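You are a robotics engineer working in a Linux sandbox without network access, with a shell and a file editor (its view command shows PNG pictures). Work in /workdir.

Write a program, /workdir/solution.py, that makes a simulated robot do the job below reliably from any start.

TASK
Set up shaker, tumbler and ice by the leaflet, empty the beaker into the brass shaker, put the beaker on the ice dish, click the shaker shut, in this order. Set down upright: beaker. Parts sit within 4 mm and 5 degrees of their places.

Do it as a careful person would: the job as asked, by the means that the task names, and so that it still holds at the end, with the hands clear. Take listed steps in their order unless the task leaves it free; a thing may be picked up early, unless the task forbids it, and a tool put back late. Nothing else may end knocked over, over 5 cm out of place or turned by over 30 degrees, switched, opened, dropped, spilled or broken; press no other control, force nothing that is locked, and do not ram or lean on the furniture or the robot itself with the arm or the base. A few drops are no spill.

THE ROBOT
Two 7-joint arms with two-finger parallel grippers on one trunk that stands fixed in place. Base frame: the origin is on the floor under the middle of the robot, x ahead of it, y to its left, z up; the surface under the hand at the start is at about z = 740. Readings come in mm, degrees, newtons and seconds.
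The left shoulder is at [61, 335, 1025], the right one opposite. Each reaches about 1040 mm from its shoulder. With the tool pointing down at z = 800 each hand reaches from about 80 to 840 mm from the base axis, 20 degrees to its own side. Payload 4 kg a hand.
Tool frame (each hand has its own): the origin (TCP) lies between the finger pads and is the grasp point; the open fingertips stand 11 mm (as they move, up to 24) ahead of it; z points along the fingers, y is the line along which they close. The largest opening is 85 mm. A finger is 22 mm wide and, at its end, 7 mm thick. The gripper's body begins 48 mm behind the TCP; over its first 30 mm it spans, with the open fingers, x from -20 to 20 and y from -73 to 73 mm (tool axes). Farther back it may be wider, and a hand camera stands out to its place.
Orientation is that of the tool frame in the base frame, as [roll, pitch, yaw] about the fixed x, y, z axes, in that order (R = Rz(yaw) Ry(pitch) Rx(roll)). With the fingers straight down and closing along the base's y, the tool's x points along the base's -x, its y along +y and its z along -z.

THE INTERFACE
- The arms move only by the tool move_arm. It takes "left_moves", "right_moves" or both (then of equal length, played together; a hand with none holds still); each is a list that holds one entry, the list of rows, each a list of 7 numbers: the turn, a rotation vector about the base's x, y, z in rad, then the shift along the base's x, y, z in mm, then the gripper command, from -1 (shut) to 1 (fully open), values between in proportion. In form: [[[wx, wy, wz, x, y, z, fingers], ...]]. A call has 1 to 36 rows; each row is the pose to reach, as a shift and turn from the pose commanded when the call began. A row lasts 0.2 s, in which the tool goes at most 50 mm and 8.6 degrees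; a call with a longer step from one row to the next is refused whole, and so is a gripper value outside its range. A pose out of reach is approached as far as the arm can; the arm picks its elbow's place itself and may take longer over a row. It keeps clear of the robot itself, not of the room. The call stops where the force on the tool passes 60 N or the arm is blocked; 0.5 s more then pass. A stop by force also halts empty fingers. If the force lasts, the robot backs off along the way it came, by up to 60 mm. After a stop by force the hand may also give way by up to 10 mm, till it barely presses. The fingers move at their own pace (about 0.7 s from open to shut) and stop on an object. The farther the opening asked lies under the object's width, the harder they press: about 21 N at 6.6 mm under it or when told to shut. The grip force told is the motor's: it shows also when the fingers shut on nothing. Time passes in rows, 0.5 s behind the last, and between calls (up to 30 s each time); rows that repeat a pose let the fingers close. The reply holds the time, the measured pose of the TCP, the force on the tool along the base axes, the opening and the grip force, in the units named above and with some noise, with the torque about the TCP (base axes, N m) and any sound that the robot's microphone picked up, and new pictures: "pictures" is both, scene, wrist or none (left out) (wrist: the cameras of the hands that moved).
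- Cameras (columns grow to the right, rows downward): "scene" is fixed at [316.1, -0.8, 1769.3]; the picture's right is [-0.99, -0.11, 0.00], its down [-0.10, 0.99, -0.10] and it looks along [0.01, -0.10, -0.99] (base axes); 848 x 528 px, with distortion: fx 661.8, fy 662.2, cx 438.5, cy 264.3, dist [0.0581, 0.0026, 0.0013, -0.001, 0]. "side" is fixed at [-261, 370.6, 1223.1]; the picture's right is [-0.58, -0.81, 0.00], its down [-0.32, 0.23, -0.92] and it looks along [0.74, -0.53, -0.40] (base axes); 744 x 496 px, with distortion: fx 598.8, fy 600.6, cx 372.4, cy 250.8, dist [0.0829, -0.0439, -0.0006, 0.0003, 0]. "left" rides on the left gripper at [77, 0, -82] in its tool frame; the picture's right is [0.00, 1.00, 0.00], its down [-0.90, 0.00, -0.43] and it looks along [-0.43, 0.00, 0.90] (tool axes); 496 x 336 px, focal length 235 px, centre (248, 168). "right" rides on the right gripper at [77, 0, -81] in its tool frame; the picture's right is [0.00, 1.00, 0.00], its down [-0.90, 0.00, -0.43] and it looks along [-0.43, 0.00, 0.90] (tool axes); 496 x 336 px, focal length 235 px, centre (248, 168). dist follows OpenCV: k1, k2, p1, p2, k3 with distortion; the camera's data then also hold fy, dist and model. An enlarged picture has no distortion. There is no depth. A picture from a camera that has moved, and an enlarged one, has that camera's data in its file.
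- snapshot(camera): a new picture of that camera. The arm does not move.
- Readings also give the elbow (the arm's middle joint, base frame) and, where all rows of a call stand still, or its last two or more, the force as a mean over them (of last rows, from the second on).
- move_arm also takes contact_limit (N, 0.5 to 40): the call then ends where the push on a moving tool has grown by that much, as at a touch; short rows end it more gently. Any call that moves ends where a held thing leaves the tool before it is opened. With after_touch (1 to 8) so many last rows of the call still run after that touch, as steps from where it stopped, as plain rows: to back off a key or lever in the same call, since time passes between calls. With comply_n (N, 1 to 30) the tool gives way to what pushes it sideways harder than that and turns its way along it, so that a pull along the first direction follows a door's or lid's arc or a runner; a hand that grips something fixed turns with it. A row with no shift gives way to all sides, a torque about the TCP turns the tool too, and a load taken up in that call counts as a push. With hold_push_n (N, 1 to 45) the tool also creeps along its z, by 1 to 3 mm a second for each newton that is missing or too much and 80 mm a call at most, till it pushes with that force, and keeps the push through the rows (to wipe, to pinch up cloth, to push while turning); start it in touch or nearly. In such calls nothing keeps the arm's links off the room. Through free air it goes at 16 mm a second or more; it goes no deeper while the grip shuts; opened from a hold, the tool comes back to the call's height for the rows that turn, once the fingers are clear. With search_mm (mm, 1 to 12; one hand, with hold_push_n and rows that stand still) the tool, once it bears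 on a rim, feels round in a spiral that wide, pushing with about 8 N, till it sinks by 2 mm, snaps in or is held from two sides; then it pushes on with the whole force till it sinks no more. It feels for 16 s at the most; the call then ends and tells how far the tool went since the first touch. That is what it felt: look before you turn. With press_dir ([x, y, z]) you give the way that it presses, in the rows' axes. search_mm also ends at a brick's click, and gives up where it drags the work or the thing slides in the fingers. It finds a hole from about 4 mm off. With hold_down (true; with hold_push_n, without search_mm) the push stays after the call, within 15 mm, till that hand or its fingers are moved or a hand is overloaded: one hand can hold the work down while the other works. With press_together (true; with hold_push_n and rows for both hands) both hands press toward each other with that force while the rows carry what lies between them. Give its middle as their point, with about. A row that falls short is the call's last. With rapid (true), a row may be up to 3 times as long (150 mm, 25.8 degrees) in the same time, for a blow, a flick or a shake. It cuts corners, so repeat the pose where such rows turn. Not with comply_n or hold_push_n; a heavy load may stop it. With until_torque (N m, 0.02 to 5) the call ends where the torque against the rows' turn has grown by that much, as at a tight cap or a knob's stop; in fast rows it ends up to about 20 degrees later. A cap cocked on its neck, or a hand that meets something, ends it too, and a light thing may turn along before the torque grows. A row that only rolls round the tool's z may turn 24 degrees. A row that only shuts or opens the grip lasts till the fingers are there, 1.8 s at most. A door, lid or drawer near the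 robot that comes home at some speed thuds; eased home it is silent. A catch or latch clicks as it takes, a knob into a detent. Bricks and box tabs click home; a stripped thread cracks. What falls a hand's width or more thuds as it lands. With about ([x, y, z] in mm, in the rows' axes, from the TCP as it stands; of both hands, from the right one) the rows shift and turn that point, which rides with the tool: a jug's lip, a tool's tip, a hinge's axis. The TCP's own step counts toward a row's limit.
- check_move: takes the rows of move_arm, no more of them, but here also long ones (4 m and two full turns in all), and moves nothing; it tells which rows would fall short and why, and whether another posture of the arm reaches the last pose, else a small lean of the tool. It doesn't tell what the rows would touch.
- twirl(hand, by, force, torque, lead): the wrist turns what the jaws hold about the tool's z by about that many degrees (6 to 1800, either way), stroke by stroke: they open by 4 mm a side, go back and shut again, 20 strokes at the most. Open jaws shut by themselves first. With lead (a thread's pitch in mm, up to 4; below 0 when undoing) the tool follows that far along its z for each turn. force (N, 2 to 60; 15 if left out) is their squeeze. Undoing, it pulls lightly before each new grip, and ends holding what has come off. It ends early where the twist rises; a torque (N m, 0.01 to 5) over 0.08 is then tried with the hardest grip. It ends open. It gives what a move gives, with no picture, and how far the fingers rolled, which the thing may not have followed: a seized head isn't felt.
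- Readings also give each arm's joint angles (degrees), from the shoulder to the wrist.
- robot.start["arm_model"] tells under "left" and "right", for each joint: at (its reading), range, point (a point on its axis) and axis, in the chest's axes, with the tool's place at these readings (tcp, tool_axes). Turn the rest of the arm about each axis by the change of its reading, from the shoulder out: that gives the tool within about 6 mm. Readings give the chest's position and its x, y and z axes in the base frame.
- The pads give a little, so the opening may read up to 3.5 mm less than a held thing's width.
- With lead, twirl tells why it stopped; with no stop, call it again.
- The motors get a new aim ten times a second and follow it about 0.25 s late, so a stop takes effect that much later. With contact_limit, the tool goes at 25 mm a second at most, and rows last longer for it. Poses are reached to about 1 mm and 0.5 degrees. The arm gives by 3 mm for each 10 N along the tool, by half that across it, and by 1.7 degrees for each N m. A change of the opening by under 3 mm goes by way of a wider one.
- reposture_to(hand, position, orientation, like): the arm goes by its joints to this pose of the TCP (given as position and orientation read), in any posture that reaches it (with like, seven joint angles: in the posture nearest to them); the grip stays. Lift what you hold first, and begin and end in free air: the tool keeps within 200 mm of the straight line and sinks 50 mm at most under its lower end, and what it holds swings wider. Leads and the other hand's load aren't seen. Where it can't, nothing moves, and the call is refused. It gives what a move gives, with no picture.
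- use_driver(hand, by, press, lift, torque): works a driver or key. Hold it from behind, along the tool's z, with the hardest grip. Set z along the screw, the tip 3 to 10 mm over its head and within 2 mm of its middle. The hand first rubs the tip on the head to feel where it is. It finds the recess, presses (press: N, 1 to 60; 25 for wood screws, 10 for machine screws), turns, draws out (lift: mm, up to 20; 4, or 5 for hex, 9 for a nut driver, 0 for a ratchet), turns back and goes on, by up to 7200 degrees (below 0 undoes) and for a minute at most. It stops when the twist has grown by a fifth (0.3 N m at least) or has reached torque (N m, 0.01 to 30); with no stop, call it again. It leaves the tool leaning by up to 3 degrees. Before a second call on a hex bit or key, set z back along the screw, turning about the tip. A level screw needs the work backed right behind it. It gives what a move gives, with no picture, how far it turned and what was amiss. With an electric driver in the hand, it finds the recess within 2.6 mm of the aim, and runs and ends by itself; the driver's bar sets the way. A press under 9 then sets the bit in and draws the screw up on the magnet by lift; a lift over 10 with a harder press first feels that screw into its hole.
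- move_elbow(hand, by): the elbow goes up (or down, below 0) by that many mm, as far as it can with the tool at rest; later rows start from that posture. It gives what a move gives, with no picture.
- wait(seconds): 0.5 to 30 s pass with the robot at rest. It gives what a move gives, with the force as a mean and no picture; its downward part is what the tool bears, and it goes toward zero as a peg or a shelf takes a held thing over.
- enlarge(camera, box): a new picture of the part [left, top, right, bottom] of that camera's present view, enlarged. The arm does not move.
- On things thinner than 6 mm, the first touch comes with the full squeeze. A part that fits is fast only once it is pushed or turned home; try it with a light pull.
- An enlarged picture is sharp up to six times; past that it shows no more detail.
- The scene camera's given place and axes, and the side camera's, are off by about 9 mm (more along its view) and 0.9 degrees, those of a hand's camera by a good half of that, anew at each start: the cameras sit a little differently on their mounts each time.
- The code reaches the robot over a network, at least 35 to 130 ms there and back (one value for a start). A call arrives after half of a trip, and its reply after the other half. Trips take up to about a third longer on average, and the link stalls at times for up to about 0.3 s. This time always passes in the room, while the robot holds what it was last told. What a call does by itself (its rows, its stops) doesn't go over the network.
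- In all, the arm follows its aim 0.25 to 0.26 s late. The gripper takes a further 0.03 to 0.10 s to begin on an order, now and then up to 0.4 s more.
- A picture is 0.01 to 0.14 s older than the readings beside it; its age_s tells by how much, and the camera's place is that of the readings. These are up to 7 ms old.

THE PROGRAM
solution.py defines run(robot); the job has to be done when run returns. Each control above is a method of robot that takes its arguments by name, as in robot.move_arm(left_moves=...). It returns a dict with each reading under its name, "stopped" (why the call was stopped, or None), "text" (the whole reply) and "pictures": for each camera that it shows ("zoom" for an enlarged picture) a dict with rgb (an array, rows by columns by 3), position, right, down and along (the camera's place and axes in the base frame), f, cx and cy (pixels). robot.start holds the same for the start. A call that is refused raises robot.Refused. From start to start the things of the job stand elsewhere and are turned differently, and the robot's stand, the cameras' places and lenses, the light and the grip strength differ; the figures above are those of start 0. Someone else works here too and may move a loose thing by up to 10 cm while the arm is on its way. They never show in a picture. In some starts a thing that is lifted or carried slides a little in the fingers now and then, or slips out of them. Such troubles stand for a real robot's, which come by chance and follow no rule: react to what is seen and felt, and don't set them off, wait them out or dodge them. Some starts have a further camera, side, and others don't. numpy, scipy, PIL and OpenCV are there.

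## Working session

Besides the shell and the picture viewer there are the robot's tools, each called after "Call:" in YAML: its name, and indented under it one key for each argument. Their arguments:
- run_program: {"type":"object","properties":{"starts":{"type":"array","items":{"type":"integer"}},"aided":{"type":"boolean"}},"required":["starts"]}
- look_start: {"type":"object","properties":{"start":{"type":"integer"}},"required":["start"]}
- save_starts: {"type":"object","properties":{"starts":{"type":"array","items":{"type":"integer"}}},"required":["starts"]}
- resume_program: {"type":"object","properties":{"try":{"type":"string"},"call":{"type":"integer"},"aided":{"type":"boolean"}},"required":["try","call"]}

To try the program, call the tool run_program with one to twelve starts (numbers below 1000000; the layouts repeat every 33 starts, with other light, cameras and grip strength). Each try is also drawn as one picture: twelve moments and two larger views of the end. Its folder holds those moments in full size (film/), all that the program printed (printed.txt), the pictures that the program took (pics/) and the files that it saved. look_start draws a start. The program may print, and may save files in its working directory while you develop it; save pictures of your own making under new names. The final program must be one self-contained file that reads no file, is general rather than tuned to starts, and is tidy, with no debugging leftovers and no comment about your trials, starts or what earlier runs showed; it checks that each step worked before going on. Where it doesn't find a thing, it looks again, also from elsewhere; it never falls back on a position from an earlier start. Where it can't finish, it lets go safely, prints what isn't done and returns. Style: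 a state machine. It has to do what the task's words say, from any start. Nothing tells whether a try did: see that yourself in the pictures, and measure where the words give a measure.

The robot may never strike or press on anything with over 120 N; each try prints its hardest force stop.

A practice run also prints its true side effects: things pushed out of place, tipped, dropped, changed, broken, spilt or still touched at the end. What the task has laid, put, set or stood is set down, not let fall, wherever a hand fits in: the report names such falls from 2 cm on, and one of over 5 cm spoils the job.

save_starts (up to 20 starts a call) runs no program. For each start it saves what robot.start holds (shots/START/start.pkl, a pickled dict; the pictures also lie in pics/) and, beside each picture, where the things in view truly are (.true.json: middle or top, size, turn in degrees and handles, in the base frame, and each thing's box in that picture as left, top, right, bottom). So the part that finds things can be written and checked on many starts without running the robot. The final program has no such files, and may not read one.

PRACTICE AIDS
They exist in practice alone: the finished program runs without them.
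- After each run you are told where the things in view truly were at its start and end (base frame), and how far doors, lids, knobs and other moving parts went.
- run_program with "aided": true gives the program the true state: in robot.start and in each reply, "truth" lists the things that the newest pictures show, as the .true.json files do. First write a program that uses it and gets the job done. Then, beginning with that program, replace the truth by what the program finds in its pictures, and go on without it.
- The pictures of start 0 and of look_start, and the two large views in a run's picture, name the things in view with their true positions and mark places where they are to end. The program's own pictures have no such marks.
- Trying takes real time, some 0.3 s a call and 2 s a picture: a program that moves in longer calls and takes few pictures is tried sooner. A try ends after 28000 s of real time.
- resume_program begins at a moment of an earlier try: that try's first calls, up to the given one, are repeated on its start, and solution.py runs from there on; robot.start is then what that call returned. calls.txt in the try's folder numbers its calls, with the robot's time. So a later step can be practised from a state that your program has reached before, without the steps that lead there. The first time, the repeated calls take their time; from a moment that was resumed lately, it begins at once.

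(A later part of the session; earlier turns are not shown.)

```bash
cd /workdir && cat src/00_head.py src/10_arm.py; cat build.sh dev/hook.py dev/x4.py
```

```text
"""Sets up a cocktail shaker by its leaflet, fills it from the beaker and clicks it shut.

Lengths are in mm, angles in degrees, forces in N; places are in the robot's base frame.
"""
from itertools import islice, product

import cv2
import numpy as np
from scipy.spatial.transform import Rotation

UP = np.array([0.0, 0.0, 1.0])
HANDS = ("left", "right")
TABLE = 740.0
FULL_OPENING = 85.0
WRIST = 310.0
MOST_ROWS = 36


class Trouble(Exception):
    """A step did not work out."""


# ---------------------------------------------------------------- geometry

def unit(v):
    v = np.asarray(v, float)
    return v / np.maximum(np.linalg.norm(v, axis=-1, keepdims=True), 1e-12)


def level(azimuth):
    """The level unit vector at this azimuth."""
    a = np.radians(azimuth)
    return np.array([np.cos(a), np.sin(a), 0.0])


def azimuth_of(v):
    return float(np.degrees(np.arctan2(v[1], v[0])))


def angle_between(a, b):
    return float(np.degrees(np.arccos(np.clip(unit(a) @ unit(b), -1, 1))))


def wrap(angle, period=360.0):
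    return (angle + period / 2) % period - period / 2


def turn(axis, angle):
    return Rotation.from_rotvec(unit(axis) * np.radians(angle)).as_matrix()


def rotvec(R):
    return Rotation.from_matrix(R).as_rotvec()


def swing(a, b):
    """The least turn that takes direction a to direction b."""
    axis = np.cross(a, b)
    if np.linalg.norm(axis) < 1e-9:
        return np.eye(3) if np.dot(a, b) > 0 else turn(np.cross(a, [0.3, 0.5, 0.8]), 180)
    return turn(axis, angle_between(a, b))


class Pose:
    """A place p and an orientation R."""

    def __init__(self, p=(0, 0, 0), R=None):
        self.p = np.array(p, float)
        self.R = np.eye(3) if R is None else np.array(R, float)

    def __matmul__(self, other):
        return Pose(self.p + self.R @ other.p, self.R @ other.R)

    def __call__(self, points):
        return np.asarray(points, float) @ self.R.T + self.p

    def local(self, points):
        return (np.asarray(points, float) - self.p) @ self.R

    def inverse(self):
        return Pose(-self.R.T @ self.p, self.R.T)

    def shifted(self, by):
        return Pose(self.p + by, self.R)

    def at_height(self, z):
        return Pose([self.p[0], self.p[1], z], self.R)

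    def turned(self, R, about):
        return Pose(about + R @ (self.p - about), R @ self.R)

    def towards(self, other, part):
        step = Rotation.from_rotvec(part * rotvec(other.R @ self.R.T)).as_matrix()
        return Pose(self.p + part * (other.p - self.p), step @ self.R)

    def gap(self, other):
        """Distance and angle to the other pose."""
        angle = np.degrees(np.linalg.norm(rotvec(other.R @ self.R.T)))
        return float(np.linalg.norm(other.p - self.p)), float(angle)

    @property
    def axis(self):
        return self.R[:, 2]

    @property
    def tilt(self):
        return angle_between(self.axis, UP)

    @property
    def yaw(self):
        return azimuth_of(self.R[:, 0])


def about_z(yaw):
    return Pose(R=turn(UP, yaw))


def tool_axes(heading, lean=0.0):
    """Fingers down with the camera on the heading's side; lean swings them out that way."""
    h, t = level(heading), np.radians(lean)
    x, z = h * np.cos(t) + UP * np.sin(t), h * np.sin(t) - UP * np.cos(t)
    return np.column_stack([x, np.cross(z, x), z])


# ---------------------------------------------------------------- the arms

class Kinematics:
    """One arm's joints, worked out for many postures at once."""

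    EASY = np.array([0.0, 15.0, 0.0, 85.0, 0.0, 80.0, 0.0])

    def __init__(self, model, chest):
        self.at = np.array(model["at"], float)
        self.low, self.high = np.array(model["range"], float).T
        self.points = np.array(model["point"], float) + chest
        self.axes = unit(model["axis"])
        self.tcp = np.array(model["tcp"], float) + chest
        self.tool = np.array(model["tool_axes"], float).T
        self.cross = np.array([np.cross(np.eye(3), a) for a in self.axes])
        self.shoulder = self.points[1]

    def forward(self, q):
        """Tool places, tool axes, joint points and joint axes."""
        d = np.radians(q - self.at)
        R, t = np.tile(np.eye(3), (len(q), 1, 1)), np.zeros((len(q), 3))
        points, axes = [], []
        for i, K in enumerate(self.cross):
            points.append(R @ self.points[i] + t)
            axes.append(R @ self.axes[i])
            s, c = np.sin(d[:, i, None, None]), np.cos(d[:, i, None, None])
            R = R @ (np.eye(3) + s * K + (1 - c) * (K @ K))
            t = points[-1] - R @ self.points[i]
        return R @ self.tcp + t, R @ self.tool, np.stack(points, 1), np.stack(axes, 1)

    def solve(self, q, p, R, rounds):
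        """Postures near q for the tool poses (p, R), and by how much they miss."""
        middle, half = (self.high + self.low) / 2, (self.high - self.low) / 2
        for k in range(rounds + 1):
            tcp, tool, points, axes = self.forward(q)
            twist = Rotation.from_matrix(R @ tool.transpose(0, 2, 1)).as_rotvec()
            error = np.hstack([(p - tcp) / 300, twist])
            if k == rounds:
                return q, 300 * np.linalg.norm(error, axis=1)
            lever = np.cross(axes, tcp[:, None] - points) / 300
            J = np.concatenate([lever, axes], 2).transpose(0, 2, 1)
            Jt = J.transpose(0, 2, 1)
            pull = -0.4 * ((q - middle) / half) ** 5
            pull[:, :3] += np.cross(axes[:, :3], points[:, 3:4] - points[:, :3])[:, :, 2] / 3000
            rest = error - (J @ pull[:, :, None])[:, :, 0]
            step = pull + (Jt @ np.linalg.solve(J @ Jt + 4e-4 * np.eye(6), rest[:, :, None]))[:, :, 0]
            step /= np.maximum(1, np.abs(step).max(1, keepdims=True) / 0.35)
            q = np.clip(q + np.degrees(step), self.low, self.high)

    def margin(self, q, miss):
        """Degrees left to the nearest joint's end; below zero where the pose is missed."""
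        room = np.minimum(q - self.low, self.high - q)
        room[:, 3] = np.minimum(q[:, 3] - 14, 2 * (self.high[3] - q[:, 3]))
        room[:, 5] = np.minimum(room[:, 5], np.abs(q[:, 5]) + 3)
        return np.where(miss < 6, room.min(1), -miss)

    def follow(self, q, paths):
        """Runs along equally long lists of poses; gives last postures and least margins."""
        q = np.broadcast_to(q, (len(paths), 7)).astype(float)
        least = np.full(len(paths), np.inf)
        p0, R0 = self.forward(q)[:2]
        for k in range(len(paths[0])):
            p1, R1 = np.array([a[k].p for a in paths]), np.array([a[k].R for a in paths])
            twist = Rotation.from_matrix(R1 @ R0.transpose(0, 2, 1)).as_rotvec()
            far = max(np.linalg.norm(p1 - p0, axis=1).max() / 80, np.linalg.norm(twist, axis=1).max() / 0.3)
            steps = int(far) + 1
            for part in np.arange(1, steps + 1) / steps:
                R = Rotation.from_rotvec(part * twist).as_matrix() @ R0
                q, miss = self.solve(q, p0 + part * (p1 - p0), R, 4)
                least = np.minimum(least, self.margin(q, miss))
            p0, R0 = p1, R1
        return q, least

    def easy_postures(self, poses):
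        """For each pose the posture with the elbow up and the joints unwound, and its margin."""
        p, R = np.array([a.p for a in poses]), np.array([a.R for a in poses])
        q = np.tile(self.EASY, (len(poses), 1))
        out = p - WRIST * R[:, :, 2] - self.shoulder
        q[:, 0] = np.clip(np.degrees(np.arctan2(out[:, 1], out[:, 0])), -110, 110) * self.axes[0, 2]
        q, miss = self.solve(q, p, R, 30)
        return q, self.margin(q, miss)


class Arm:
    """Moves one arm through poses given in the base frame; wall is the y of the wall on the robot's right."""

    def __init__(self, link, side):
        self.link, self.side = link, side
        self.sign = 1 if side == "left" else -1
        start = link.robot.start
        self.kinematics = Kinematics(start["arm_model"][side], np.array(start["chest position"], float))
        self.aim, self.opening, self.wall = self.pose, FULL_OPENING, -np.inf

    def read(self, name):
        return np.array(self.link.reply[f"{self.side}_{name}"], float)

    @property
    def pose(self):
        R = Rotation.from_euler("xyz", self.read("orientation"), degrees=True).as_matrix()
        return Pose(self.read("position"), R)

    @property
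    def joints(self):
        return self.read("joint angles")

    @property
    def width(self):
        return float(self.read("grip_width"))

    @property
    def elbow_room(self):
        return self.read("elbow")[1] - self.wall

    def outward(self, point):
        """The azimuth at which the point lies from the shoulder."""
        return azimuth_of(point - self.kinematics.shoulder)

    def allowing_for_sag(self, pose):
        """What to aim at so that the tool gets to the pose, going by how it misses its present aim."""
        return Pose(pose.p + self.aim.p - self.pose.p, self.aim.R @ self.pose.R.T @ pose.R)

    def rows(self, poses):
        fingers = float(np.clip(2 * self.opening / FULL_OPENING - 1, -1, 1))
        rows = [[*map(float, rotvec(a.R @ self.aim.R.T)), *map(float, a.p - self.aim.p), fingers] for a in poses]
        return {f"{self.side}_moves": [rows]}

    def reaches(self, poses):
        """Whether the robot itself finds all these poses in reach, one after the other."""
        return "every row is in reach" in self.link.call("check_move", **self.rows(poses))["text"]

    def play(self, poses, **options):
        """One call with a row for each pose; tells why it stopped, if it did."""
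        stopped = self.link.call("move_arm", **self.rows(poses), **options)["stopped"]
        distance, angle = self.pose.gap(poses[-1])
        if distance > (20 if "contact_limit" in options else 8) or angle > 4:
            stopped = stopped or "the arm fell short"
        self.aim = self.pose if stopped else poses[-1]
        return stopped

    def move(self, *way, speed=220.0, spin=40.0, gently=False, rest=0, **options):
        """Goes along straight lines through the poses; gently, it eases in and out."""
        corners = [self.aim, *way]
        gaps = np.array([a.gap(b) for a, b in zip(corners, corners[1:])])
        times = np.concatenate([[0], np.cumsum(np.maximum(gaps[:, 0] / speed, gaps[:, 1] / spin) + 1e-6)])
        count = int(np.ceil(times[-1] / 0.2)) + (3 if gently else 0)
        pace = np.ones(count)
        if gently:
            pace = np.minimum(1, np.minimum(np.arange(1, count + 1), np.arange(count, 0, -1)) / 4)
        poses = []
        for t in times[-1] * np.cumsum(pace) / pace.sum():
            k = min(np.searchsorted(times, t), len(way)) - 1
            poses.append(corners[k].towards(corners[k + 1], min(1, (t - times[k]) / (times[k + 1] - times[k]))))
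        poses += [way[-1]] * rest
        stopped = None
        while poses and not stopped:
            count, room = MOST_ROWS if options else self.rows_at_once(poses[:MOST_ROWS]), self.elbow_room
            stopped, poses = self.play(poses[:count], **options), poses[count:]
            if self.elbow_room < 210 and not stopped and not options:
                self.link.call("move_elbow", hand=self.side, by=120)
                stopped = "the elbow is too near the wall" if self.elbow_room < min(room, 100) else None
        return stopped

    def rows_at_once(self, poses):
        """All that a call takes; or just a few, where the elbow, which picks its own way, may swing out to the wall."""
        ways = (poses[:len(poses) // 2 + 1], poses)
        postures = np.vstack([self.kinematics.follow(self.joints, [way[::-3][::-1]])[0] for way in ways])
        foreseen = self.kinematics.forward(postures)[2][:, 3, 1].min() - self.wall
        return MOST_ROWS if min(foreseen, self.elbow_room) > 250 else max(1, int(self.elbow_room - 70) // 65)

    def set_fingers(self, opening):
        self.opening = opening
        self.play([self.aim])

    def reposture(self, pose, like):
        angles = Rotation.from_matrix(pose.R).as_euler("xyz", degrees=True)
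        try:
            self.link.call("reposture_to", hand=self.side, position=pose.p.tolist(),
                           orientation=angles.tolist(), like=[float(a) for a in like])
        except self.link.robot.Refused:
            return False
        self.aim = self.pose
        return self.pose.gap(pose)[0] < 10


class Link:
    """Calls the robot, keeps its newest readings and counts the clicks it hears."""

    def __init__(self, robot):
        self.robot, self.reply, self.clicks = robot, robot.start, 0

    def call(self, name, **arguments):
        reply = getattr(self.robot, name)(**arguments)
        self.reply = {**self.reply, **reply}
        sounds = [line for line in reply.get("text", "").splitlines() if "heard" in line]
        self.clicks += any("snap" in line or "click" in line for line in sounds)
        return reply


#!/bin/sh
cd /workdir; cat src/*.py > solution.py
if [ "$1" = dev ]; then cat dev/hook.py >> solution.py; fi
python3 -c "import ast;ast.parse(open('solution.py').read())" && wc -l solution.py


# ======== dev hook
import pickle, time, traceback
np.set_printoptions(precision=1, suppress=True, linewidth=200)
_KIND={'brass shaker':'shaker','low tumbler':'tumbler','big ice cube':'cube','beaker':'beaker','ice dish':'dish','strainer insert':'strainer','domed shaker lid':'lid','shaker cap':'cap','slate stand':'stand','leaflet':'leaflet','shaker board':'board'}
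_LOG=[]; _OUT=[]; _J=[None]; _TRUTH=[]
def _say(*a): _OUT.append(' '.join(str(x) for x in a))
class _Rec:
    def __init__(s,robot): s._r=robot; s.start=robot.start; s.Refused=robot.Refused
    def __getattr__(s,name):
        if name.startswith('__'): raise AttributeError(name)
        def f(**k):
            try: rep=getattr(s._r,name)(**k)
            except s.Refused as e:
                _LOG.append((name,k,str(e))); _say('   REFUSED',name,e); raise
            _LOG.append((name,k,{**rep,'pictures':{c:{a:b for a,b in p.items() if a!='rgb'} for c,p in (rep.get('pictures') or {}).items()}}))
            if rep.get('truth'): _TRUTH[:]=rep['truth']
            h=[l for l in rep.get('text','').splitlines() if 'heard' in l]
            st=rep.get('stopped')
            if name=='move_elbow': _say(f'   #{len(_LOG)} elbow',[r for n,_,r in _LOG[:-1] if isinstance(r,dict) and k['hand']+'_elbow' in r][-1][k['hand']+'_elbow'],rep[k['hand']+'_elbow'],rep['text'][:0])
            if name=='reposture_to': _say('   reposture',k['hand'])
            if name=='check_move' and 'every row is in reach' not in rep['text']: _say('   check:',rep['text'][:150].replace('\n',' '))
            if h or (st and 'as much as was asked' not in st):
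                side='left' if 'left_moves' in k else 'right'
                _say(f'   #{len(_LOG)}',(st or '')[:150].replace('the force on the tool changed by as much as was asked; the commanded pose now lies on the row','TOUCH')[:90],h,np.array(rep[side+'_position']),np.array(rep[side+'_wrist_force']),rep[side+'_grip_width'])
            return rep
        return f
def _err(kind,pose):
    c=pose(SHAPES[kind].middle); T=[t for t in _TRUTH if _KIND.get(t['name'])==kind]
    if not T: return f'{c} t{pose.tilt:.0f}'
    t=min(T,key=lambda t:np.linalg.norm(c-t['centre']))
    return f"err{c-t['centre']} t{pose.tilt:.0f}/{t['tilt']}"+(f" y{wrap(pose.yaw-t['yaw'],90):.0f}" if kind=='cube' else '')
def _wrap(cls,name,after):
    old=getattr(cls,name)
    def new(self,*a,**k):
        if cls is Job: _J[0]=self
        before=getattr(self,'held',None); r=None
        try:
            r=old(self,*a,**k); return r
        finally:
            try: after(self,r,before,*a)
            except Exception as e: _say('hook',name,repr(e))
    new.__name__=name; setattr(cls,name,new)
def _t(j): return f"[{j.link.reply.get('clock',0):.0f}s #{len(_LOG)}]"
def _stock(j,r,b):
    _say(_t(j),'stock',' | '.join(f'{n} {t.score:.2f} {t.centre.round()} t{t.pose.tilt:.0f}' for n,t in j.scene.things.items() if n not in j.placed and n not in('board','unseen','wall','stand')))
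_wrap(Job,'take_stock',_stock)
_wrap(Job,'examine_ice',lambda j,r,b:_say(_t(j),'ice',[(round(float(j.scene[n].score),2),_err('cube',j.scene[n].pose)) for n in CUBES]))
def _choose(j,r,b):
    if r==j.approach:
        p=j.scene[j.name].pose@j.grip; _say(_t(j),'choose',j.name,j.hand.arm.side,'grip',j.grip.p,f'head {heading_of(p):.0f} lean {angle_between(p.axis,-UP):.0f}')
for _n in ('choose','make_room','choose_for_dish','set_upright'): _wrap(Job,_n,_choose)
_wrap(Hand,'calibrate',lambda h,r,b,*a:_say('calib',h.arm.side,h.mount.p,np.degrees(rotvec(h.mount.R)),r and r.p,r and round(r.yaw,2)))
_wrap(Hand,'recognise',lambda h,r,b,t,o:_say(f'  #{len(_LOG)} hover',f'{r.score:.2f}','moved',r.pose.p-t.pose.p,_err(t.kind,r.pose)))
_wrap(Hand,'look_at_held',lambda h,r,b:_say(f'  #{len(_LOG)} held {h.held.score:.2f} w{h.arm.width}','prior',_err(b.kind,h.arm.pose@b.pose),'fit',_err(b.kind,h.arm.pose@h.held.pose)))
_wrap(Hand,'ways_to_pour',lambda h,r,b,*a:_say('  pour',len(r),np.array(r[:1])))
_wrap(Hand,'look_past_held',lambda h,r,b,t,s:_say(f'     base {t.kind} {r.score:.2f}',r.pose.p-t.pose.p,_err(t.kind,r.pose)))
_wrap(Hand,'is_over',lambda h,r,b,t:_say('     over dish',r))
_wrap(Job,'let_down',lambda j,r,b:_say(f'  #{len(_LOG)} down',j.hand.arm.pose.p-j.setting_pose().p,f'head {heading_of(j.hand.arm.pose):.0f} miss {j.misses}',j.hand.arm.read('wrist_force')))
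_FITS=[]; _BEST=[0]; _fp=fit_pose
def fit_pose(*a,**k):
    r=_fp(*a,**k); _FITS[:]=_FITS[-40:]+[r]
    if isinstance(a[0],CubeFromAbove): _BEST[0]=max(_BEST[0],r[1])
    return r
def _rel(j):
    bs=[t for t in _TRUTH if _KIND.get(t['name'])==j.step.base]
    if not bs: return ''
    return [(*(np.array(t['centre'])-[*bs[0]['centre'][:2],0]).astype(int).tolist(),t['tilt']%90) for t in _TRUTH if t['name']=='big ice cube' and level_gap(np.array(t['centre']),np.array(bs[0]['centre']))<20]
def _ice(j,r,b):
    t=j.scene.things.get(j.name)
    _say(_t(j),' ice check',t and t.pose.p-j.target.pose.p,f'rim {_FITS[-1][1]:.2f} best {_BEST[0]:.2f}','true',_rel(j))
_wrap(Job,'check_ice',_ice)
def _check(j,r,b):
    _BEST[0]=0
    if j.target.entered: return
    wd='dish' in (j.step.kind,j.step.base) and _WD[0]; _WD[0]=False
    (flat,s),(free,s2)=_FITS[-23:-21] if wd else _FITS[-2:]; k=kind_of(j.name)
    if wd: d=best_fit(_FITS[-21:]); _say(f'     dish {d[1]:.2f}',_err('dish',d[0]),'rel',(flat.p-d[0].p)[:2])
    _say(_t(j),f' check {s:.2f} off',flat.p-j.target.pose.p,_err(k,flat),f'free {s2:.2f}',_err(k,free))
_wrap(Job,'check',_check)
_WD=[False]
_wrap(Job,'measure_dish',lambda j,r,b,*a:_WD.__setitem__(0,True))
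import io,zlib,base64
_CK=[]
class _P(pickle.Pickler):
    def persistent_id(s,o):
        if isinstance(o,_Rec): return 'robot'
        if isinstance(o,type) and globals().get(o.__name__) is o: return 'c:'+o.__name__
        if isinstance(o,Step) and o in STEPS: return 's:%d'%STEPS.index(o)
        for k,v in SHAPES.items():
            if o is v: return 'h:'+k
        if isinstance(o,np.ndarray) and o.size>20000: return 'z:'+repr((o.shape,str(o.dtype)))
def _loads(data,robot):
    class U(pickle.Unpickler):
        def persistent_load(s,i):
            return robot if i=='robot' else globals()[i[2:]] if i[0]=='c' else STEPS[int(i[2:])] if i[0]=='s' else SHAPES[i[2:]] if i[0]=='h' else np.zeros(*eval(i[2:]))
    return U(io.BytesIO(zlib.decompress(data))).load()
def _state(name):
    old=getattr(Job,name)
    def new(j):
        v,j.views=j.views,[]; f=io.BytesIO()
        try: _P(f).dump(j); _CK.append((len(_LOG),name,j.name,zlib.compress(f.getvalue())))
        finally: j.views=v
        return old(j)
    new.__name__=name; setattr(Job,name,new)
for _n in ('choose','approach','grasp','pour','carry','let_down','release','check','recover','look_again','finish','set_upright'): _state(_n)
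def _stage(j):
    h=j.hand; arm=h.arm; lean,height,dx,dy=j.stage
    P=[Pose(j.origin.p+[dx,dy,height],tool_axes(a,lean)) for a in range(0,360,15)]
    c=effort(arm,P)+np.where(h.body.gaps(P,j.scene.others()).min(1)>23,0,np.inf); _say('stage cost',c.min())
    h.travel(P[int(c.argmin())]); arm.set_fingers(85); arm.set_fingers(0)
    _say('staged',[(t['name'],t['centre'],t['tilt']) for t in (arm.link.call('snapshot',camera='scene').get('truth') or []) if _KIND.get(t['name'])==kind_of(j.name)])
    raise Trouble('staged drop')
Job.staged=_stage
RESUME=None
_print=print
def print(*a): _say(*a)
def run(robot):
    t0=time.time()
    try:
        if RESUME:
            j=_loads(base64.b64decode(RESUME[1]),_Rec(robot)); j.link.reply={**j.link.reply,**robot.start}
            _LOG.extend([('x',{},{})]*RESUME[2])
            if 'wall' not in j.scene.things: j.set_stand(j.scene['stand'].pose); j.scene.things.pop('unseen')
            for k,v in RESUME[3].items(): setattr(j,k,v)
            Job.survey=lambda s:getattr(s,RESUME[0]); j.run()
        else: Job(_Rec(robot)).run()
    except Exception: _say(traceback.format_exc())
    open('log.txt','w').write('\n'.join(_OUT)+'\n')
    pickle.dump({'start':{k:v for k,v in robot.start.items()},'log':_LOG,'ck':_CK},open('log.pkl','wb'))
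    import resource
    _print('\n'.join(l[:70] for l in _OUT if l.startswith(('Trouble','Not','The','Traceback')))[-300:], f'real {time.time()-t0:.0f} mem {resource.getrusage(0).ru_maxrss>>10}')

def _show(j,tag):
    T=_TRUTH
    o=np.array(j.scene['shaker'].pose.p.round())*[1,1,0]
    g=lambda n:[(*(np.array(t['centre'])-o).astype(int).tolist(),t['tilt']%90) for t in T if n in t['name'] and level_gap(np.array(t['centre']),o)<20]
    _say('>>',tag,'sh',*g('brass'),'cubes',*[c[:2] for c in g('cube')],'lid',*g('lid'),'cap',*g('cap'))
_play=Arm.play
def _p(a,poses,**k):
    r=_play(a,poses,**k); j=_J[0]
    if j and j.steps and j.step.stage>=7 and level_gap(a.pose.p,j.scene['shaker'].pose.p)<12: _show(j,f"#{len(_LOG)} {j.name} lim {k.get('contact_limit')} {(r or '')[:9]} {a.pose.p-j.scene['shaker'].pose.p*[1,1,0]} F{a.read('wrist_force')} w{a.width}")
    return r
Arm.play=_p
```

```bash
cd /workdir && grep -n -i "lid\|JUST_PAST\|TILL_IT" src/30_shapes.py src/40_find.py src/50_plan.py src/60_hand.py | cut -c1-220; cat dev/x4.py | head -5; cat dev/res.py; ls runs | tail -60
```

```text
src/30_shapes.py:244:    "lid": Round([(43.4, 0), (43.4, 10.4), (39.8, 20), (32, 31), (19.8, 41), (19.8, 58)], [(19.15, 57.8)],
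src/40_find.py:14:        image, valid = view.plan(grid, z)
src/40_find.py:15:        total += feature(image) * valid
src/40_find.py:16:        count += valid
src/40_find.py:66:def edge_maps(image, valid, contrast):
src/40_find.py:67:    """For each of some directions, how much an edge stands out near each pixel; then brass; then what is valid."""
src/40_find.py:69:    valid = cv2.erode(valid.astype(np.uint8), np.ones((7, 7))).astype(np.float32)
src/40_find.py:74:    return [(a * valid * FULL).astype(np.int16) for a in maps + [cv2.blur(brassiness(image), (5, 5)), 1]]
src/40_find.py:240:    """Fits the level dish, which may have slid a long way along itself; the rim at its ends has the last word on that."""
src/40_find.py:250:    TILTS = {"shaker": (11,), "tumbler": (9, 16), "beaker": (), "strainer": (7, 13), "lid": (9,), "cap": (16,)}
src/40_find.py:251:    FALLEN_TILTS = {"tumbler": (87,), "strainer": (151,), "lid": (118, 180), "cap": (90, 180)}
src/40_find.py:283:        rings = joined([circle(*ring, 28) for ring in shape.rings + ([(44, 8)] if kind == "lid" else [])])
src/50_plan.py:23:    "lid": Hold(62, 40, 15, [(0, 62, 0, 0), (18, 50, 14, 1.5), (-15, 50, 14, 1.5)]),
src/50_plan.py:30:    "lid": Hold(62, 40, 15, [(-55, 56, 14, 0), (-65, 55, 14, 0), (70, 55, 14, 0), (80, 54, 14, 0),
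src/50_plan.py:34:LID_BY_ITS_RIM = Hold(26, 5, 15, [(180, -14, 0, 0)], sides=(42, -42))
src/50_plan.py:35:HALF_WAY_TILTS = {"tumbler": 87, "strainer": 61, "lid": 117, "cap": 90}
src/50_plan.py:44:    if thing.kind == "lid" and thing.pose.tilt > 150:
src/50_plan.py:45:        return LID_BY_ITS_RIM
src/60_hand.py:168:        """The held thing where the view shows it; it may have slid on the pads, and swayed by some degrees."""
src/60_hand.py:274:# The lid is let go early and centres itself: held any longer, it would tip the shaker and set the ice drifting.
src/60_hand.py:275:TILL_IT_TOUCHES = (((-8, 6), (-40, 12)), 5.5)
src/60_hand.py:277:JUST_PAST_THE_RIM = (((7.5, 6),), 10)
src/60_hand.py:286:    def __init__(self, pose, rim=5.0, descent=TILL_IT_TOUCHES, deepest=-np.inf, entered=()):

def _show(j,tag):
    T=_TRUTH
    o=np.array(j.scene['shaker'].pose.p.round())*[1,1,0]
    g=lambda n:[(*(np.array(t['centre'])-o).astype(int).tolist(),t['tilt']%90) for t in T if n in t['name'] and level_gap(np.array(t['centre']),o)<20]
"""res.py RUN            list checkpoints;  res.py RUN CALL STATE  build solution.py resuming there"""
import pickle,sys,os,base64
L=pickle.load(open(f'/workdir/runs/{sys.argv[1]}/log.pkl','rb'))
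if len(sys.argv)==2: print(' '.join(f'{c}:{n}' + (f'({w})' if n=='approach' else '') for c,n,w,d in L['ck']))
else:
    c,n,w,d=[k for k in L['ck'] if k[0]==int(sys.argv[2]) and k[1]==sys.argv[3]][0]
    os.system('/workdir/build.sh dev')
    open('/workdir/solution.py','a').write(f'\nRESUME=({(sys.argv[5] if len(sys.argv)>5 else n)!r},{base64.b64encode(d)!r},{c},{sys.argv[4] if len(sys.argv)>4 else {}})\n')
051_start356
052_start356
053_start331
053_start334
053_start337
053_start341
053_start345
053_start348
053_start357
054_start400
054_start401
054_start402
054_start403
054_start404
054_start405
054_start406
055_start404
056_start356
057_start338
057_start365
057_start371
057_start376
057_start383
057_start387
057_start404
058_start407
058_start408
058_start409
058_start410
058_start411
058_start412
058_start413
059_start410
060_start410
061_start410
062_start311
062_start344
062_start346
062_start377
062_start379
062_start410
062_start412
063_start410
064_start410
065_start410
066_start410
067_start414
067_start415
067_start416
067_start417
067_start418
067_start419
067_start420
068_start421
068_start422
068_start423
068_start424
068_start425
068_start426
068_start427
```

```bash
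cd /workdir && cat src/50_plan.py | sed -n 1,183p
```

```text
# ---------------------------------------------------------------- planning

class Hold:
    """How a kind of thing is held: the opening on approach, the width held, and the grips.

    A grip is the hand's lean from above towards the side, the TCP's height over the thing's foot,
    how far the TCP stays short of the thing's axis, and what that grip costs. A rim is pinched to one side.
    """

    def __init__(self, opening, width, yaws, grips, sides=(0,)):
        self.opening, self.width, self.yaws = opening, width, np.arange(0, 360, yaws)
        self.grips = [(Pose(UP * height, tool_axes(0, lean)) @ Pose([0, side, -short]), cost)
                      for (lean, height, short, cost), side in product(grips, sides)]


HOLDS = {
    "shaker": Hold(85, 76, 15, [(70, 62, 4, 0), (80, 60, 0, 0.7), (60, 76, 7, 1), (85, 66, 0, 1.2), (90, 72, 0, 2)]),
    "tumbler": Hold(85, 65, 15, [(0, 47, 0, 0), (20, 50, 0, 1), (-12, 48, 0, 1), (40, 48, 0, 2.5), (68, 48, 0, 4)]),
    "cube": Hold(52, 37, 90, [(0, 47, 0, 0)]),
    "dish": Hold(85, 78, 180, [(0, 18.5, 0, 0), (25, 21, 0, 1), (-15, 20, 0, 1)]),
    "beaker": Hold(85, 56, 15, [(65, 62, 0, 0), (78, 64, 0, 0.7), (52, 68, 0, 1)]),
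    "strainer": Hold(36, 16, 15, [(0, 35, 0, 0), (18, 22, 15, 1.5), (-15, 22, 15, 1.5)]),
    "lid": Hold(62, 40, 15, [(0, 62, 0, 0), (18, 50, 14, 1.5), (-15, 50, 14, 1.5)]),
    "cap": Hold(66, 46.5, 15, [(0, 27, 0, 0), (0, 32, 0, 1), (18, 16, 14, 1.5), (-15, 16, 14, 1.5)]),
}
# Grips that turn a thing by a quarter turn or more: the hand comes in leaning one way, and leaves leaning the other.
RIGHTING_HOLDS = {
    "tumbler": Hold(85, 64, 15, [(55, 42, 6, 0), (-35, 42, 6, 0)]),
    "strainer": Hold(85, 81, 15, [(-96, 8, 6, 0), (116, 8, 6, 0), (-86, 8, 6, 0), (106, 8, 6, 0)]),
    "lid": Hold(62, 40, 15, [(-55, 56, 14, 0), (-65, 55, 14, 0), (70, 55, 14, 0), (80, 54, 14, 0),
                             (102, 54, 12, 0), (-102, 54, 12, 0)]),
    "cap": Hold(66, 46.5, 15, [(55, 17.5, 13, 0), (-35, 17, 13, 0), (-125, 6.5, 13, 0), (145, 6.5, 13, 0)]),
}
LID_BY_ITS_RIM = Hold(26, 5, 15, [(180, -14, 0, 0)], sides=(42, -42))
HALF_WAY_TILTS = {"tumbler": 87, "strainer": 61, "lid": 117, "cap": 90}
STAND_OFF = 70.0


def has_fallen(thing):
    return thing.kind in RIGHTING_HOLDS and thing.pose.tilt > 60


def hold_for(thing):
    if thing.kind == "lid" and thing.pose.tilt > 150:
        return LID_BY_ITS_RIM
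    return (RIGHTING_HOLDS if has_fallen(thing) else HOLDS)[thing.kind]


def backed_off(tool, distance=STAND_OFF):
    return tool @ Pose(-distance * UP)


def between_pads(pose, meant):
    """A thing's pose in the tool frame once the pads have centred it and squared it up as it was meant to be."""
    sway = np.degrees(rotvec(pose.R @ meant.R.T)[1])
    return Pose([pose.p[0], meant.p[1], pose.p[2]], turn([0, 1, 0], sway) @ meant.R)


class Body:
    """The hand at some opening, with the thing it holds, whose pose is in the tool frame."""

    FAR = 70.0

    def __init__(self, opening, held=None):
        self.centres, self.radii = hand_body(opening)
        if held:
            skin = held.pose(held.shape.skin())
            self.centres, self.radii = np.vstack([self.centres, skin]), np.append(self.radii, np.zeros(len(skin)))

    def gaps(self, poses, things):
        """For each pose the gap to the table and to each of the things."""
        points = np.array([pose(self.centres) for pose in poses])
        gaps = [(points[..., 2] - self.radii).min(1) - TABLE]
        for thing in things:
            near = np.linalg.norm(points - thing.centre, axis=-1) - self.radii < thing.size + self.FAR
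            distance = np.full(near.shape, np.inf)
            distance[near] = thing.distance(points[near])
            gaps.append((distance - self.radii).min(1))
        return np.minimum(np.transpose(gaps), self.FAR)

    def crowding(self, poses, things):
        """For each pose a cost that grows as the hand gets nearer to things, and is endless where it touches."""
        gaps = self.gaps(poses, things)
        return np.where(gaps.min(1) < 1, np.inf, (40 / (np.maximum(gaps, 0) + 2) ** 1.5).sum(1))


def strain(arm, poses, postures, margins):
    """A cost for postures near a joint's end, wound up, drawn in, or reaching over to the other side."""
    wrists = np.array([backed_off(pose, WRIST).p for pose in poses])
    wound = (((postures - Kinematics.EASY) / [250, 150, 120, 150, 120, 150, 130]) ** 2).sum(1)
    drawn_in = np.clip((8 - postures[:, 1]) / 10, 0, 1)
    across = np.maximum(0, -arm.sign * wrists[:, 1]) / 120
    at_trunk = (wrists[:, 0] < 200) & (np.abs(wrists[:, 1]) < 260)
    return np.where((margins < 4) | at_trunk, np.inf, (np.maximum(0, 28 - margins) / 10) ** 2 + wound + drawn_in + across)


def effort(arm, poses):
    return strain(arm, poses, *arm.kinematics.easy_postures(poses))


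def heading_of(tool):
    return azimuth_of(tool.R[:, 1]) + 90


def crossing(start, end, count, long_way=False):
    """Poses on the line from start to end, turning about the vertical the short or the long way round."""
    spin = wrap(heading_of(end) - heading_of(start))
    spin -= np.copysign(360, spin) * long_way
    unspun = Pose(end.p, turn(UP, -spin) @ end.R)
    between = [(part, start.towards(unspun, part)) for part in np.linspace(0, 1, count)]
    return [Pose(pose.p, turn(UP, spin * part) @ pose.R) for part, pose in between]


def raised(pose, height):
    return pose.at_height(max(height, pose.p[2]))


def route(body, start, end, things, long_way, room):
    """The lowest way from start to end that goes up, over and down and leaves that much room to the things."""
    count = int(max(start.gap(end)[0] / 20, 30 if long_way else start.gap(end)[1] / 10)) + 2
    for height in np.arange(end.p[2], max(end.p[2] + 1, 1160), 20):
        ends = raised(start, height), raised(end, height)
        if body.gaps(crossing(*ends, count, long_way), things).min() > room:
            return crossing(*ends, 9, long_way) + [end]
    return None


# The beaker's tips: up to just before the drink flows, and then one for each row. The flow starts briskly,
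# as a trickle would run down the outer wall, and goes on slowly, as a gush would shift the ice.
TIPS_BEFORE = (0, 12, 24)
TIPS_POURING = (26, 30, 36, 42, 48, 53.5, 57.5, 60, *np.linspace(62, 92, 23), 95, 99, 104, 110, 115)
TIPS = TIPS_BEFORE + (36, 48, 60, 69, 75, 81, 87, 94, 102, 110, 115)
LIP_INSET = 25.0


def pouring_way(shaker, held, yaw, direction, gap, tips=TIPS):
    """Tool poses that tip the held beaker in a direction, its lip over the shaker and its wall a gap off the rim."""
    ahead, beaker = level(direction), held.shape
    mouth = shaker.pose(UP * shaker.shape.height)
    way = []
    for tip in tips:
        t = np.radians(max(tip, 1))
        over = np.clip((gap + LIP_INSET * np.cos(t)) / np.sin(t), gap, beaker.height + 25)
        lip = mouth + (LIP_INSET - shaker.shape.radius) * ahead + over * UP
        upright = Pose(lip - beaker.radius * ahead - beaker.height * UP, turn(UP, yaw))
        way.append(upright.turned(tilted(tip, direction), lip) @ held.pose.inverse())
    return way


def kind_of(name):
    return name.split()[0]


class Scene:
    """The things on the table, by name, where they were last seen."""

    def __init__(self):
        self.things, self.beaker_full = {}, True

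    def __getitem__(self, name):
        return self.things[name]

    def others(self, *names):
        return [thing for name, thing in self.things.items() if name not in names]

    def free_place(self, name, near, within=240, room=55):
        """The nearest level place that leaves that much room round the thing; the dish is only shifted a little."""
        stand, shape = self["stand"].pose, SHAPES[kind_of(name)]
        within, room, margin = (42, 4, 16) if name == "dish" else (within, room, shape.radius + 6)
        loose, skin = self.others(name, "board"), shape.skin()
        shifts = [np.array([x, y, 0.0]) for x, y in product(range(-within, within + 1, 6), repeat=2)]
        for shift in sorted((a for a in shifts if np.linalg.norm(a) <= within), key=np.linalg.norm):
            pose = Pose(near.p + shift, turn(UP, near.yaw))
            pose = pose.at_height(ground(pose.p, [self["board"]])[0])
            in_reach = (np.abs(stand.local(pose.p)[:2]) < (420, 160)).all()
            nearby = (other for other in loose
                      if np.linalg.norm(other.centre - pose.p) < other.size + 2 * shape.radius + room)
            if in_reach and all(other.distance(pose(skin)).min() > room for other in nearby):
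                if stays_level(shape, pose, self.others(name), margin):
                    return pose
        return None
```

```bash
cd /workdir && sed -n 1,292p src/60_hand.py; sed -n 225,262p src/30_shapes.py; grep -n "def fingertip" -A8 src/30_shapes.py; cat runs/055_start404/printed.txt | cut -c1-200 | tail -30; tail -40 runs/055_start404/log.txt | cut -c1-200
```

```text
# ---------------------------------------------------------------- a hand with its camera

class Hand:
    """Moves clear of the scene's things, looks at them, and plans how to take them and set them down."""

    def __init__(self, link, side, scene):
        self.arm, self.scene = Arm(link, side), scene
        self.mount = Pose()
        self.first_view = self.view(link.robot.start["pictures"][side], 7)
        self.camera = self.arm.pose.inverse() @ self.first_view.told
        self.hold, self.held, self.parked, self.tangled = None, None, False, False

    # moving

    @property
    def body(self):
        return Body(self.hold.width if self.held else self.arm.opening, self.held)

    @property
    def holds(self):
        return self.held is not None and self.arm.width > self.hold.width - 9

    @property
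    def holds_full_beaker(self):
        return self.held is not None and self.held.kind == "beaker" and self.scene.beaker_full

    def move(self, *way, **options):
        """Moves; gives whether a touch that was asked for ended the move. Any other stop is trouble."""
        stopped = self.arm.move(*way, **options)
        if self.held and not self.holds:
            raise Trouble(f"the {self.held.kind} slipped out of the fingers")
        if stopped and not ("contact_limit" in options and "force" in stopped):
            self.tangled = True
            raise Trouble(stopped)
        return bool(stopped)

    def way_to(self, goal, slack=np.inf, room=22):
        """A clear way that the arm can follow, to end within slack of its easiest posture; or None."""
        kinematics, fits = self.arm.kinematics, []
        easy = kinematics.easy_postures([goal])[0][0]
        for long_way in (False, True):
            way = route(self.body, self.arm.aim, goal, self.scene.others(), long_way, room)
            if way:
                (posture,), (margin,) = kinematics.follow(self.arm.joints, [way])
                off = np.abs(posture - easy)
                off[[0, 2]] *= min(1, abs(posture[1]) / 20)
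                if margin > 2 and off.max() < slack:
                    fits.append((off.max() + 60 * long_way, way))
        return next((way for _, way in sorted(fits, key=lambda fit: fit[0]) if self.arm.reaches(way)), None)

    def aloft(self, azimuth, heading):
        """A pose with the fingers down, high above the things, off the wall and at an easy distance from the shoulder."""
        arm = self.arm
        x, y, _ = arm.kinematics.shoulder + 420 * level(arm.sign * np.clip(arm.sign * azimuth, -45, 70))
        return Pose([x, max(y, arm.wall + 170), TABLE + 305], tool_axes(heading))

    def untangle(self, goal):
        """Goes by the joints, high above the things, into the posture that suits the goal."""
        arm, kinematics = self.arm, self.arm.kinematics
        here, there = (self.aloft(arm.outward(backed_off(pose, WRIST).p), heading_of(pose)) for pose in (arm.aim, goal))
        arm.move(raised(arm.aim, TABLE + 230), here)
        if arm.pose.p[2] < TABLE + 270:
            arm.move(raised(arm.aim, TABLE + 305))
        if arm.pose.p[2] < TABLE + 240 and self.body.gaps(crossing(arm.aim, here, 20), self.scene.others()).min() > 8:
            arm.move(here)
        if arm.pose.p[2] < TABLE + 240:
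            raise Trouble("the arm cannot rise")
        like = kinematics.follow(kinematics.easy_postures([goal])[0], [[there]])[0]
        place, axes = kinematics.forward(like)[:2]
        if not arm.reposture(Pose(place[0], axes[0]), like[0]):
            for pose in (here, there):
                arm.reposture(pose, kinematics.easy_postures([pose])[0][0])
        self.tangled = False

    def travel(self, goal):
        """Goes to a pose over the things; the beaker is kept upright, and carried gently while it is full."""
        beaker, full = self.held is not None and self.held.kind == "beaker", self.holds_full_beaker
        way = self.way_to(goal) if beaker else None if self.tangled else self.way_to(goal, 75)
        self.parked = False
        if way is None and not full:
            self.untangle(goal)
            way = self.way_to(goal)
        way = way or self.way_to(goal, room=8)
        if way is None:
            raise Trouble("there is no clear way")
        self.move(*way, **({"speed": 110, "spin": 25} if full else {}), gently=self.held is not None, rest=1)

    def park(self):
        if not self.parked:
            self.travel(self.aloft(42 * self.arm.sign, 42 * self.arm.sign))
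            self.parked = True

    # looking

    def view(self, picture, margin=2.5):
        view = View(picture, self.mount)
        view.hidden = finger_mask(view, self.arm.pose, self.arm.width, margin)
        return view

    def enlarged(self, left, top, width, height):
        box = [int(left), int(top), int(left + width), int(top + height)]
        return self.arm.link.call("enlarge", camera=self.arm.side, box=box)["pictures"]["zoom"]

    def wide_picture(self):
        """All that the camera sees, put together from four enlarged quarters."""
        height, width = np.array(self.first_view.rgb.shape[:2]) // 2
        tiles = [[self.enlarged(x, y, width, height) for x in (0, width)] for y in (0, height)]
        return dict(tiles[0][0], rgb=np.vstack([np.hstack([tile["rgb"] for tile in row]) for row in tiles]))

    def close_view(self, point, radius):
        """An enlarged view of the ball round a point."""
        lens, full = self.first_view, np.array(self.first_view.rgb.shape[1::-1], float)
        seen = (self.arm.pose @ self.camera @ self.mount).local(point)
        depth = max(seen[2], 40)
        size = full * np.clip(2 * lens.f * radius / depth / full[1], 0.2, 1)
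        corner = np.clip(lens.centre + lens.f * seen[:2] / depth - size / 2, 0, full - size)
        return self.view(self.enlarged(*corner, *size))

    def look_from(self, target, heading, lean, distance):
        """Brings the camera as near to that viewpoint as is comfortable."""
        choices = []
        for more_lean, farther, turned in product((0, -8, 8, 16, -16, 28), (0, -40, 40, 90), (0, -25, 25, -60, 60)):
            R = tool_axes(heading + turned, lean + more_lean)
            eye = target - (distance + farther) * R @ unit([-0.2, 0, 1])
            choices.append((abs(more_lean) / 8 + abs(farther) / 64 + abs(turned) / 24, Pose(eye - R @ self.camera.p, R)))
        costs, poses = zip(*choices)
        tight = self.body.gaps(poses, self.scene.others()).min(1) < 25
        costs = np.array(costs) + np.where(tight, np.inf, 0.5 * effort(self.arm, poses))
        if not np.isfinite(costs.min()):
            raise Trouble("there is no place to look from")
        self.travel(poses[int(costs.argmin())])

    def look_round(self, target, viewpoints, radius=None):
        """Views of a place from (heading, lean, distance), with headings counted from the arm's own way out.

        A viewpoint that cannot be reached is left out, as long as there is another one.
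        """
        views = []
        for k, (heading, lean, distance) in enumerate(viewpoints):
            try:
                self.look_from(target, self.arm.outward(target) + heading * self.arm.sign, lean, distance)
            except Trouble:
                if not views and k == len(viewpoints) - 1:
                    raise
            else:
                views.append(self.close_view(target, radius) if radius else self.view(self.wide_picture(), 7))
        return views

    def calibrate(self, views, rough):
        """Sets the camera's mount right by views of the stand; gives the stand's pose."""
        fits = []
        for pose, yaw in product((guess_stand(views)[1], rough), (0, 180)):
            self.mount.p, self.mount.R = np.zeros(3), np.eye(3)
            fits.append((*fit_mount(SHAPES["stand"], pose @ about_z(yaw), views), self.mount.p, self.mount.R))
        pose, score, self.mount.p, self.mount.R = best_fit(fits)
        if score < 0.4:
            raise Trouble("the stand is not seen well")
        return pose

    def recognise(self, thing, others):
        """The thing as seen from here, with a low score if it is no longer about where it was."""
        views = [self.close_view(thing.centre, min(thing.size, 100) + 14)]
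        seen = Thing(thing.kind, *fit_pose(thing.shape, thing.pose, views, 5, opaque(others), LEVEL))
        seen.score *= 1 if thing.shape.clear or thing.shape.by_warmth else looks_right(seen, views)
        return seen

    def fit_held(self, view, sway):
        """The held thing where the view shows it; it may have slid on the pads, and swayed by some degrees."""
        held, fits = self.held, [Thing(self.held.kind, self.held.pose, 0.0)]
        down = unit(-self.arm.pose.R[2] * [1, 0, 1])
        pads = np.array([(x, 0, fingertip(self.arm.width) - z) for x in (-10, 0, 10) for z in range(0, 40, 5)])
        for sunk, aside in product(range(-6, 31, 6), range(-12, 13, 6)):
            guess = held.pose.shifted(sunk * down + aside * np.cross(down, [0, 1, 0]))
            fit = Thing(held.kind, *fit_pose(CLOSE_SHAPES[held.kind], guess, [view], 5, freedom=[4, 2, 4, 0.01, sway, 0.01]))
            if fit.distance(pads).min() < 0:
                fits.append(fit)
        return max(fits, key=lambda fit: fit.score - 0.0015 * np.linalg.norm(fit.centre - held.centre))

    def look_at_held(self):
        """Measures how the thing sits in the fingers; gives the view, whose camera is in the tool frame.

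        The pads keep a cube square, and the drink's weight keeps the beaker upright.
        Reflections hide a small sway of the tumbler, so only a plain one is believed.
        """
        held, tool = self.held, self.arm.pose
        view = self.close_view(tool(held.centre), held.size + 8)
        view.told = tool.inverse() @ view.told
        seen = self.fit_held(view, 0.01 if held.kind == "cube" or self.holds_full_beaker else 5)
        if held.kind == "tumbler":
            steady = self.fit_held(view, 0.01)
            seen = seen if seen.pose.gap(held.pose)[1] > 4.5 and seen.score > steady.score + 0.04 else steady
        self.held = seen if seen.score > 0.33 else Thing(held.kind, held.pose, 0.0)
        return view

    def look_past_held(self, base, spot):
        """The base that the held thing is over, as this hand sees it round the spot."""
        views = [self.close_view(spot, min(base.shape.radius, 90) + 12)]
        hiding = opaque([Thing(self.held.kind, self.arm.pose @ self.held.pose)])
        seen = Thing(base.kind, *fit_pose(base.shape, base.pose, views, 4, hiding, LEVEL_UNTURNED))
        return seen if seen.score > 0.33 and seen.pose.gap(base.pose)[0] < 4 else Thing(base.kind, base.pose, seen.score)

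    def is_over(self, dish):
        """Whether the dish shows grey through the held beaker and round it."""
        view = self.close_view(dish.centre, 100)
        floor = dish.pose([(x, y, Dish.FLOOR) for x, y in product(range(-80, 81, 8), range(-28, 29, 7))])
        shown = view.colours(floor)[0]
        return not shown.any() or grey_share(floor[shown], [view], 0.14) > 0.17

    # planning

    def rate(self, poses, hold, things, lift):
        """The cost of opening or closing the hand at each pose, and of coming and going there."""
        wide, shut = Body(hold.opening), Body(hold.width)
        costs = wide.crowding(poses, things) + shut.crowding(poses, things)
        for distance in (0.4 * STAND_OFF, STAND_OFF):
            costs += wide.crowding([backed_off(pose, distance) for pose in poses], things) / 2
        for stage in (poses, [backed_off(pose) for pose in poses], [pose.shifted(lift * UP) for pose in poses]):
            free = np.flatnonzero(np.isfinite(costs))
            if len(free):
                costs[free] += effort(self.arm, [stage[k] for k in free]) / 3
        return costs

    def ways_to_take(self, name, thing, targets):
        """Ways to bring the thing of that name to one of the targets, as (cost, grip in the thing's frame, target)."""
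        hold, ways = hold_for(thing), []
        for grip, cost in hold.grips:
            grips = [about_z(yaw) @ grip for yaw in hold.yaws]
            picks = [thing.pose @ grip for grip in grips]
            taking = self.rate(picks, hold, self.scene.others(name), 70)
            for target in targets if np.isfinite(taking).any() else ():
                places = [target.tool(grip.inverse(), hold.width) for grip in grips]
                setting = self.rate(places, hold, self.scene.others(name, *target.entered), target.lift)
                for pick, grip, first in zip(picks, grips, taking):
                    turns = np.array([pick.gap(place)[1] for place in places]) / 120
                    ways.append((cost + first + (setting + turns).min(), grip, target))
        return [way for way in ways if np.isfinite(way[0])]

    def yaw_to_set_down(self, target):
        """How the held thing is best turned about its axis when it is set down at the target."""
        hold, slack = self.hold, 10 if self.held.kind == "dish" else 4
        places = [target.tool(self.held.pose @ about_z(yaw), hold.width).shifted(slack * UP) for yaw in hold.yaws]
        costs = self.rate(places, hold, self.scene.others(*target.entered), target.lift)
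        costs += np.array([self.arm.aim.gap(place)[1] for place in places]) / 120
        if not np.isfinite(costs.min()):
            raise Trouble(f"there is no room to set the {self.held.kind} down")
        return hold.yaws[int(costs.argmin())]

    def ways_to_pour(self, held, start, joints):
        """Ways to pour a beaker held like that into the shaker, as the arguments of pouring_way, the easiest first."""
        shaker, bare, choices = self.scene["shaker"], Body(HOLDS["beaker"].width), []
        own = heading_of(held.pose.inverse())
        for aside in (0, -30, 30, -55, 55, -75, 75, -90, 90):
            clear = (gap for gap in range(14, 48, 4)
                     if bare.gaps(pouring_way(shaker, held, -own, aside, gap), [shaker]).min() > 8)
            choices += [(heading - own, heading + aside, gap) for gap in islice(clear, 1) for heading in range(0, 360, 15)]
        ways = [pouring_way(shaker, held, *choice) for choice in choices]
        costs = np.array([gap / 8 + start.gap(way[0])[1] / 90 for (_, _, gap), way in zip(choices, ways)])
        start = raised(start, ways[0][0].p[2])
        postures, margins = self.arm.kinematics.follow(joints, [crossing(start, way[0], 4) + way for way in ways])
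        costs += strain(self.arm, [way[-1] for way in ways], postures, margins)
        laden, others = Body(HOLDS["beaker"].width, held), self.scene.others("shaker", "beaker")
        for k in np.flatnonzero(np.isfinite(costs)):
            gap = laden.gaps(ways[k], others).min()
            costs[k] += 20 / gap if gap > 7 else np.inf
        return [choices[k] for k in np.argsort(costs) if np.isfinite(costs[k])]

    def could_pour(self, grip):
        pick = self.scene["beaker"].pose @ grip
        joints = self.arm.kinematics.easy_postures([pick])[0][0]
        return len(self.ways_to_pour(Thing("beaker", grip.inverse()), pick, joints)) > 2


# The end of the way down, as heights over the place with their speeds, and the height under which the thing is there.
# The lid is let go early and centres itself: held any longer, it would tip the shaker and set the ice drifting.
TILL_IT_TOUCHES = (((-8, 6), (-40, 12)), 5.5)
INTO_A_VESSEL = (((6, 25), (0, 10)), 15)
JUST_PAST_THE_RIM = (((7.5, 6),), 10)


class Target:
    """Where a thing is to be set down, and how far above that its foot may meet a rim.

    A cube is let go where the fingertips get no deeper into the vessel, at the height deepest.
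    """

    def __init__(self, pose, rim=5.0, descent=TILL_IT_TOUCHES, deepest=-np.inf, entered=()):
        self.pose, self.rim, self.descent, self.deepest, self.entered = pose, rim, descent, deepest, entered
        self.lift = rim + 40

    def tool(self, held, width):
        """The tool's pose at letting go of a thing that has the pose held in the tool frame."""
        return raised(self.pose @ held.inverse(), self.deepest + fingertip(width))
        for a, b in zip(corners, corners[1:]):
            part = np.clip((here - a) @ (b - a) / ((b - a) @ (b - a)), 0, 1)
            least = np.minimum(least, np.linalg.norm(here - a - part[..., None] * (b - a), axis=-1))
        return np.where((r < self.radius_at(z)) & (z > 0) & (z < self.height), -least, least)


SHAPES = {
    "unseen": Block(1100, 800, 140),
    "wall": Wall(3000, 100, 2500),
    "board": Block(660, 210, 10),
    "stand": Stand(200, 100, 20),
    "dish": Dish(190, 78, 9),
    "cube": Cube(37, 37, 37),
    "leaflet": Leaflet(),
    "shaker": Round([(33.4, 0), (35.0, 3), (41.5, 117.3)], [(40.5, 116.4)], bead=0.55),
    "tumbler": Round([(29.5, 0), (32.8, 71.5)], [(31.8, 70.4)], bead=1.1, clear=True, under=[29.5]),
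    "beaker": Round([(26.3, 0), (28.8, 111.3)], [(27.8, 110)], bead=1.05, clear=True),
    "strainer": Round([(36, 0), (37.5, 7), (41.1, 7.5), (41.1, 8.4), (5, 8.8), (5, 14), (8, 14.5), (7.6, 26.4), (6.5, 27)],
                      [(41.1, 8.4), (35.4, 8.7), (7.6, 26.4)], under=[36]),
    "lid": Round([(43.4, 0), (43.4, 10.4), (39.8, 20), (32, 31), (19.8, 41), (19.8, 58)], [(19.15, 57.8)],
                 bead=0.6, under=[43.4, 42]),
    "cap": Round([(22.3, 0), (22.3, 19.9), (19.9, 23.6), (1, 23.7)], [(22.3, 19.9), (19.9, 23.6)], under=[22.3, 20.2]),
}
# From close by, the tumbler shows best by the dark bands just within its rim and its foot.
CLOSE_SHAPES = {**SHAPES, "tumbler": Round([(28, 0), (29.5, 1.5), (32.8, 71.5)], [(31, 70.8)], bead=0.9, clear=True)}


class Thing:
    """Something on the table, where it was last seen."""

    def __init__(self, kind, pose, score=1.0):
        self.kind, self.shape, self.pose, self.score = kind, SHAPES[kind], pose, score
        self.size = float(np.hypot(self.shape.radius, self.shape.height / 2))

    @property
    def centre(self):
        return self.pose(self.shape.middle)

285:def fingertip(opening):
286-    """How far the fingertips stand ahead of the TCP."""
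287-    return float(np.sqrt(57 ** 2 - (opening / 2 - 6.2) ** 2) - 33)
288-
289-
290-def finger_parts(opening):
291-    """Pad, backing, joint and links of a finger on the +y side: a half width in x and corners (y, z)."""
292-    y, z = opening / 2, fingertip(opening)
293-    knuckle = np.array([np.interp(opening, [0, 37, 85], [58, 68, 73]), np.interp(opening, [0, 37, 85], [-68, -76, -90])])
864.1 [570.5, -120.3, 904.8] [-0.3, 0.4, 0.2] 0.0 []
[('brass sha', [418.0, 30.0, 817.0]), ('big ice c', [416.0, -74.0, 784.0]), ('big ice c', [416.0, 29.0, 817.0]), ('big ice c', [416.0, 27.0, 780.0]), ('domed sha', [291.0, -332.0, 775.0]), ('shaker catail: cannot open 'runs/055_start404/log.txt' for reading: No such file or directory
```

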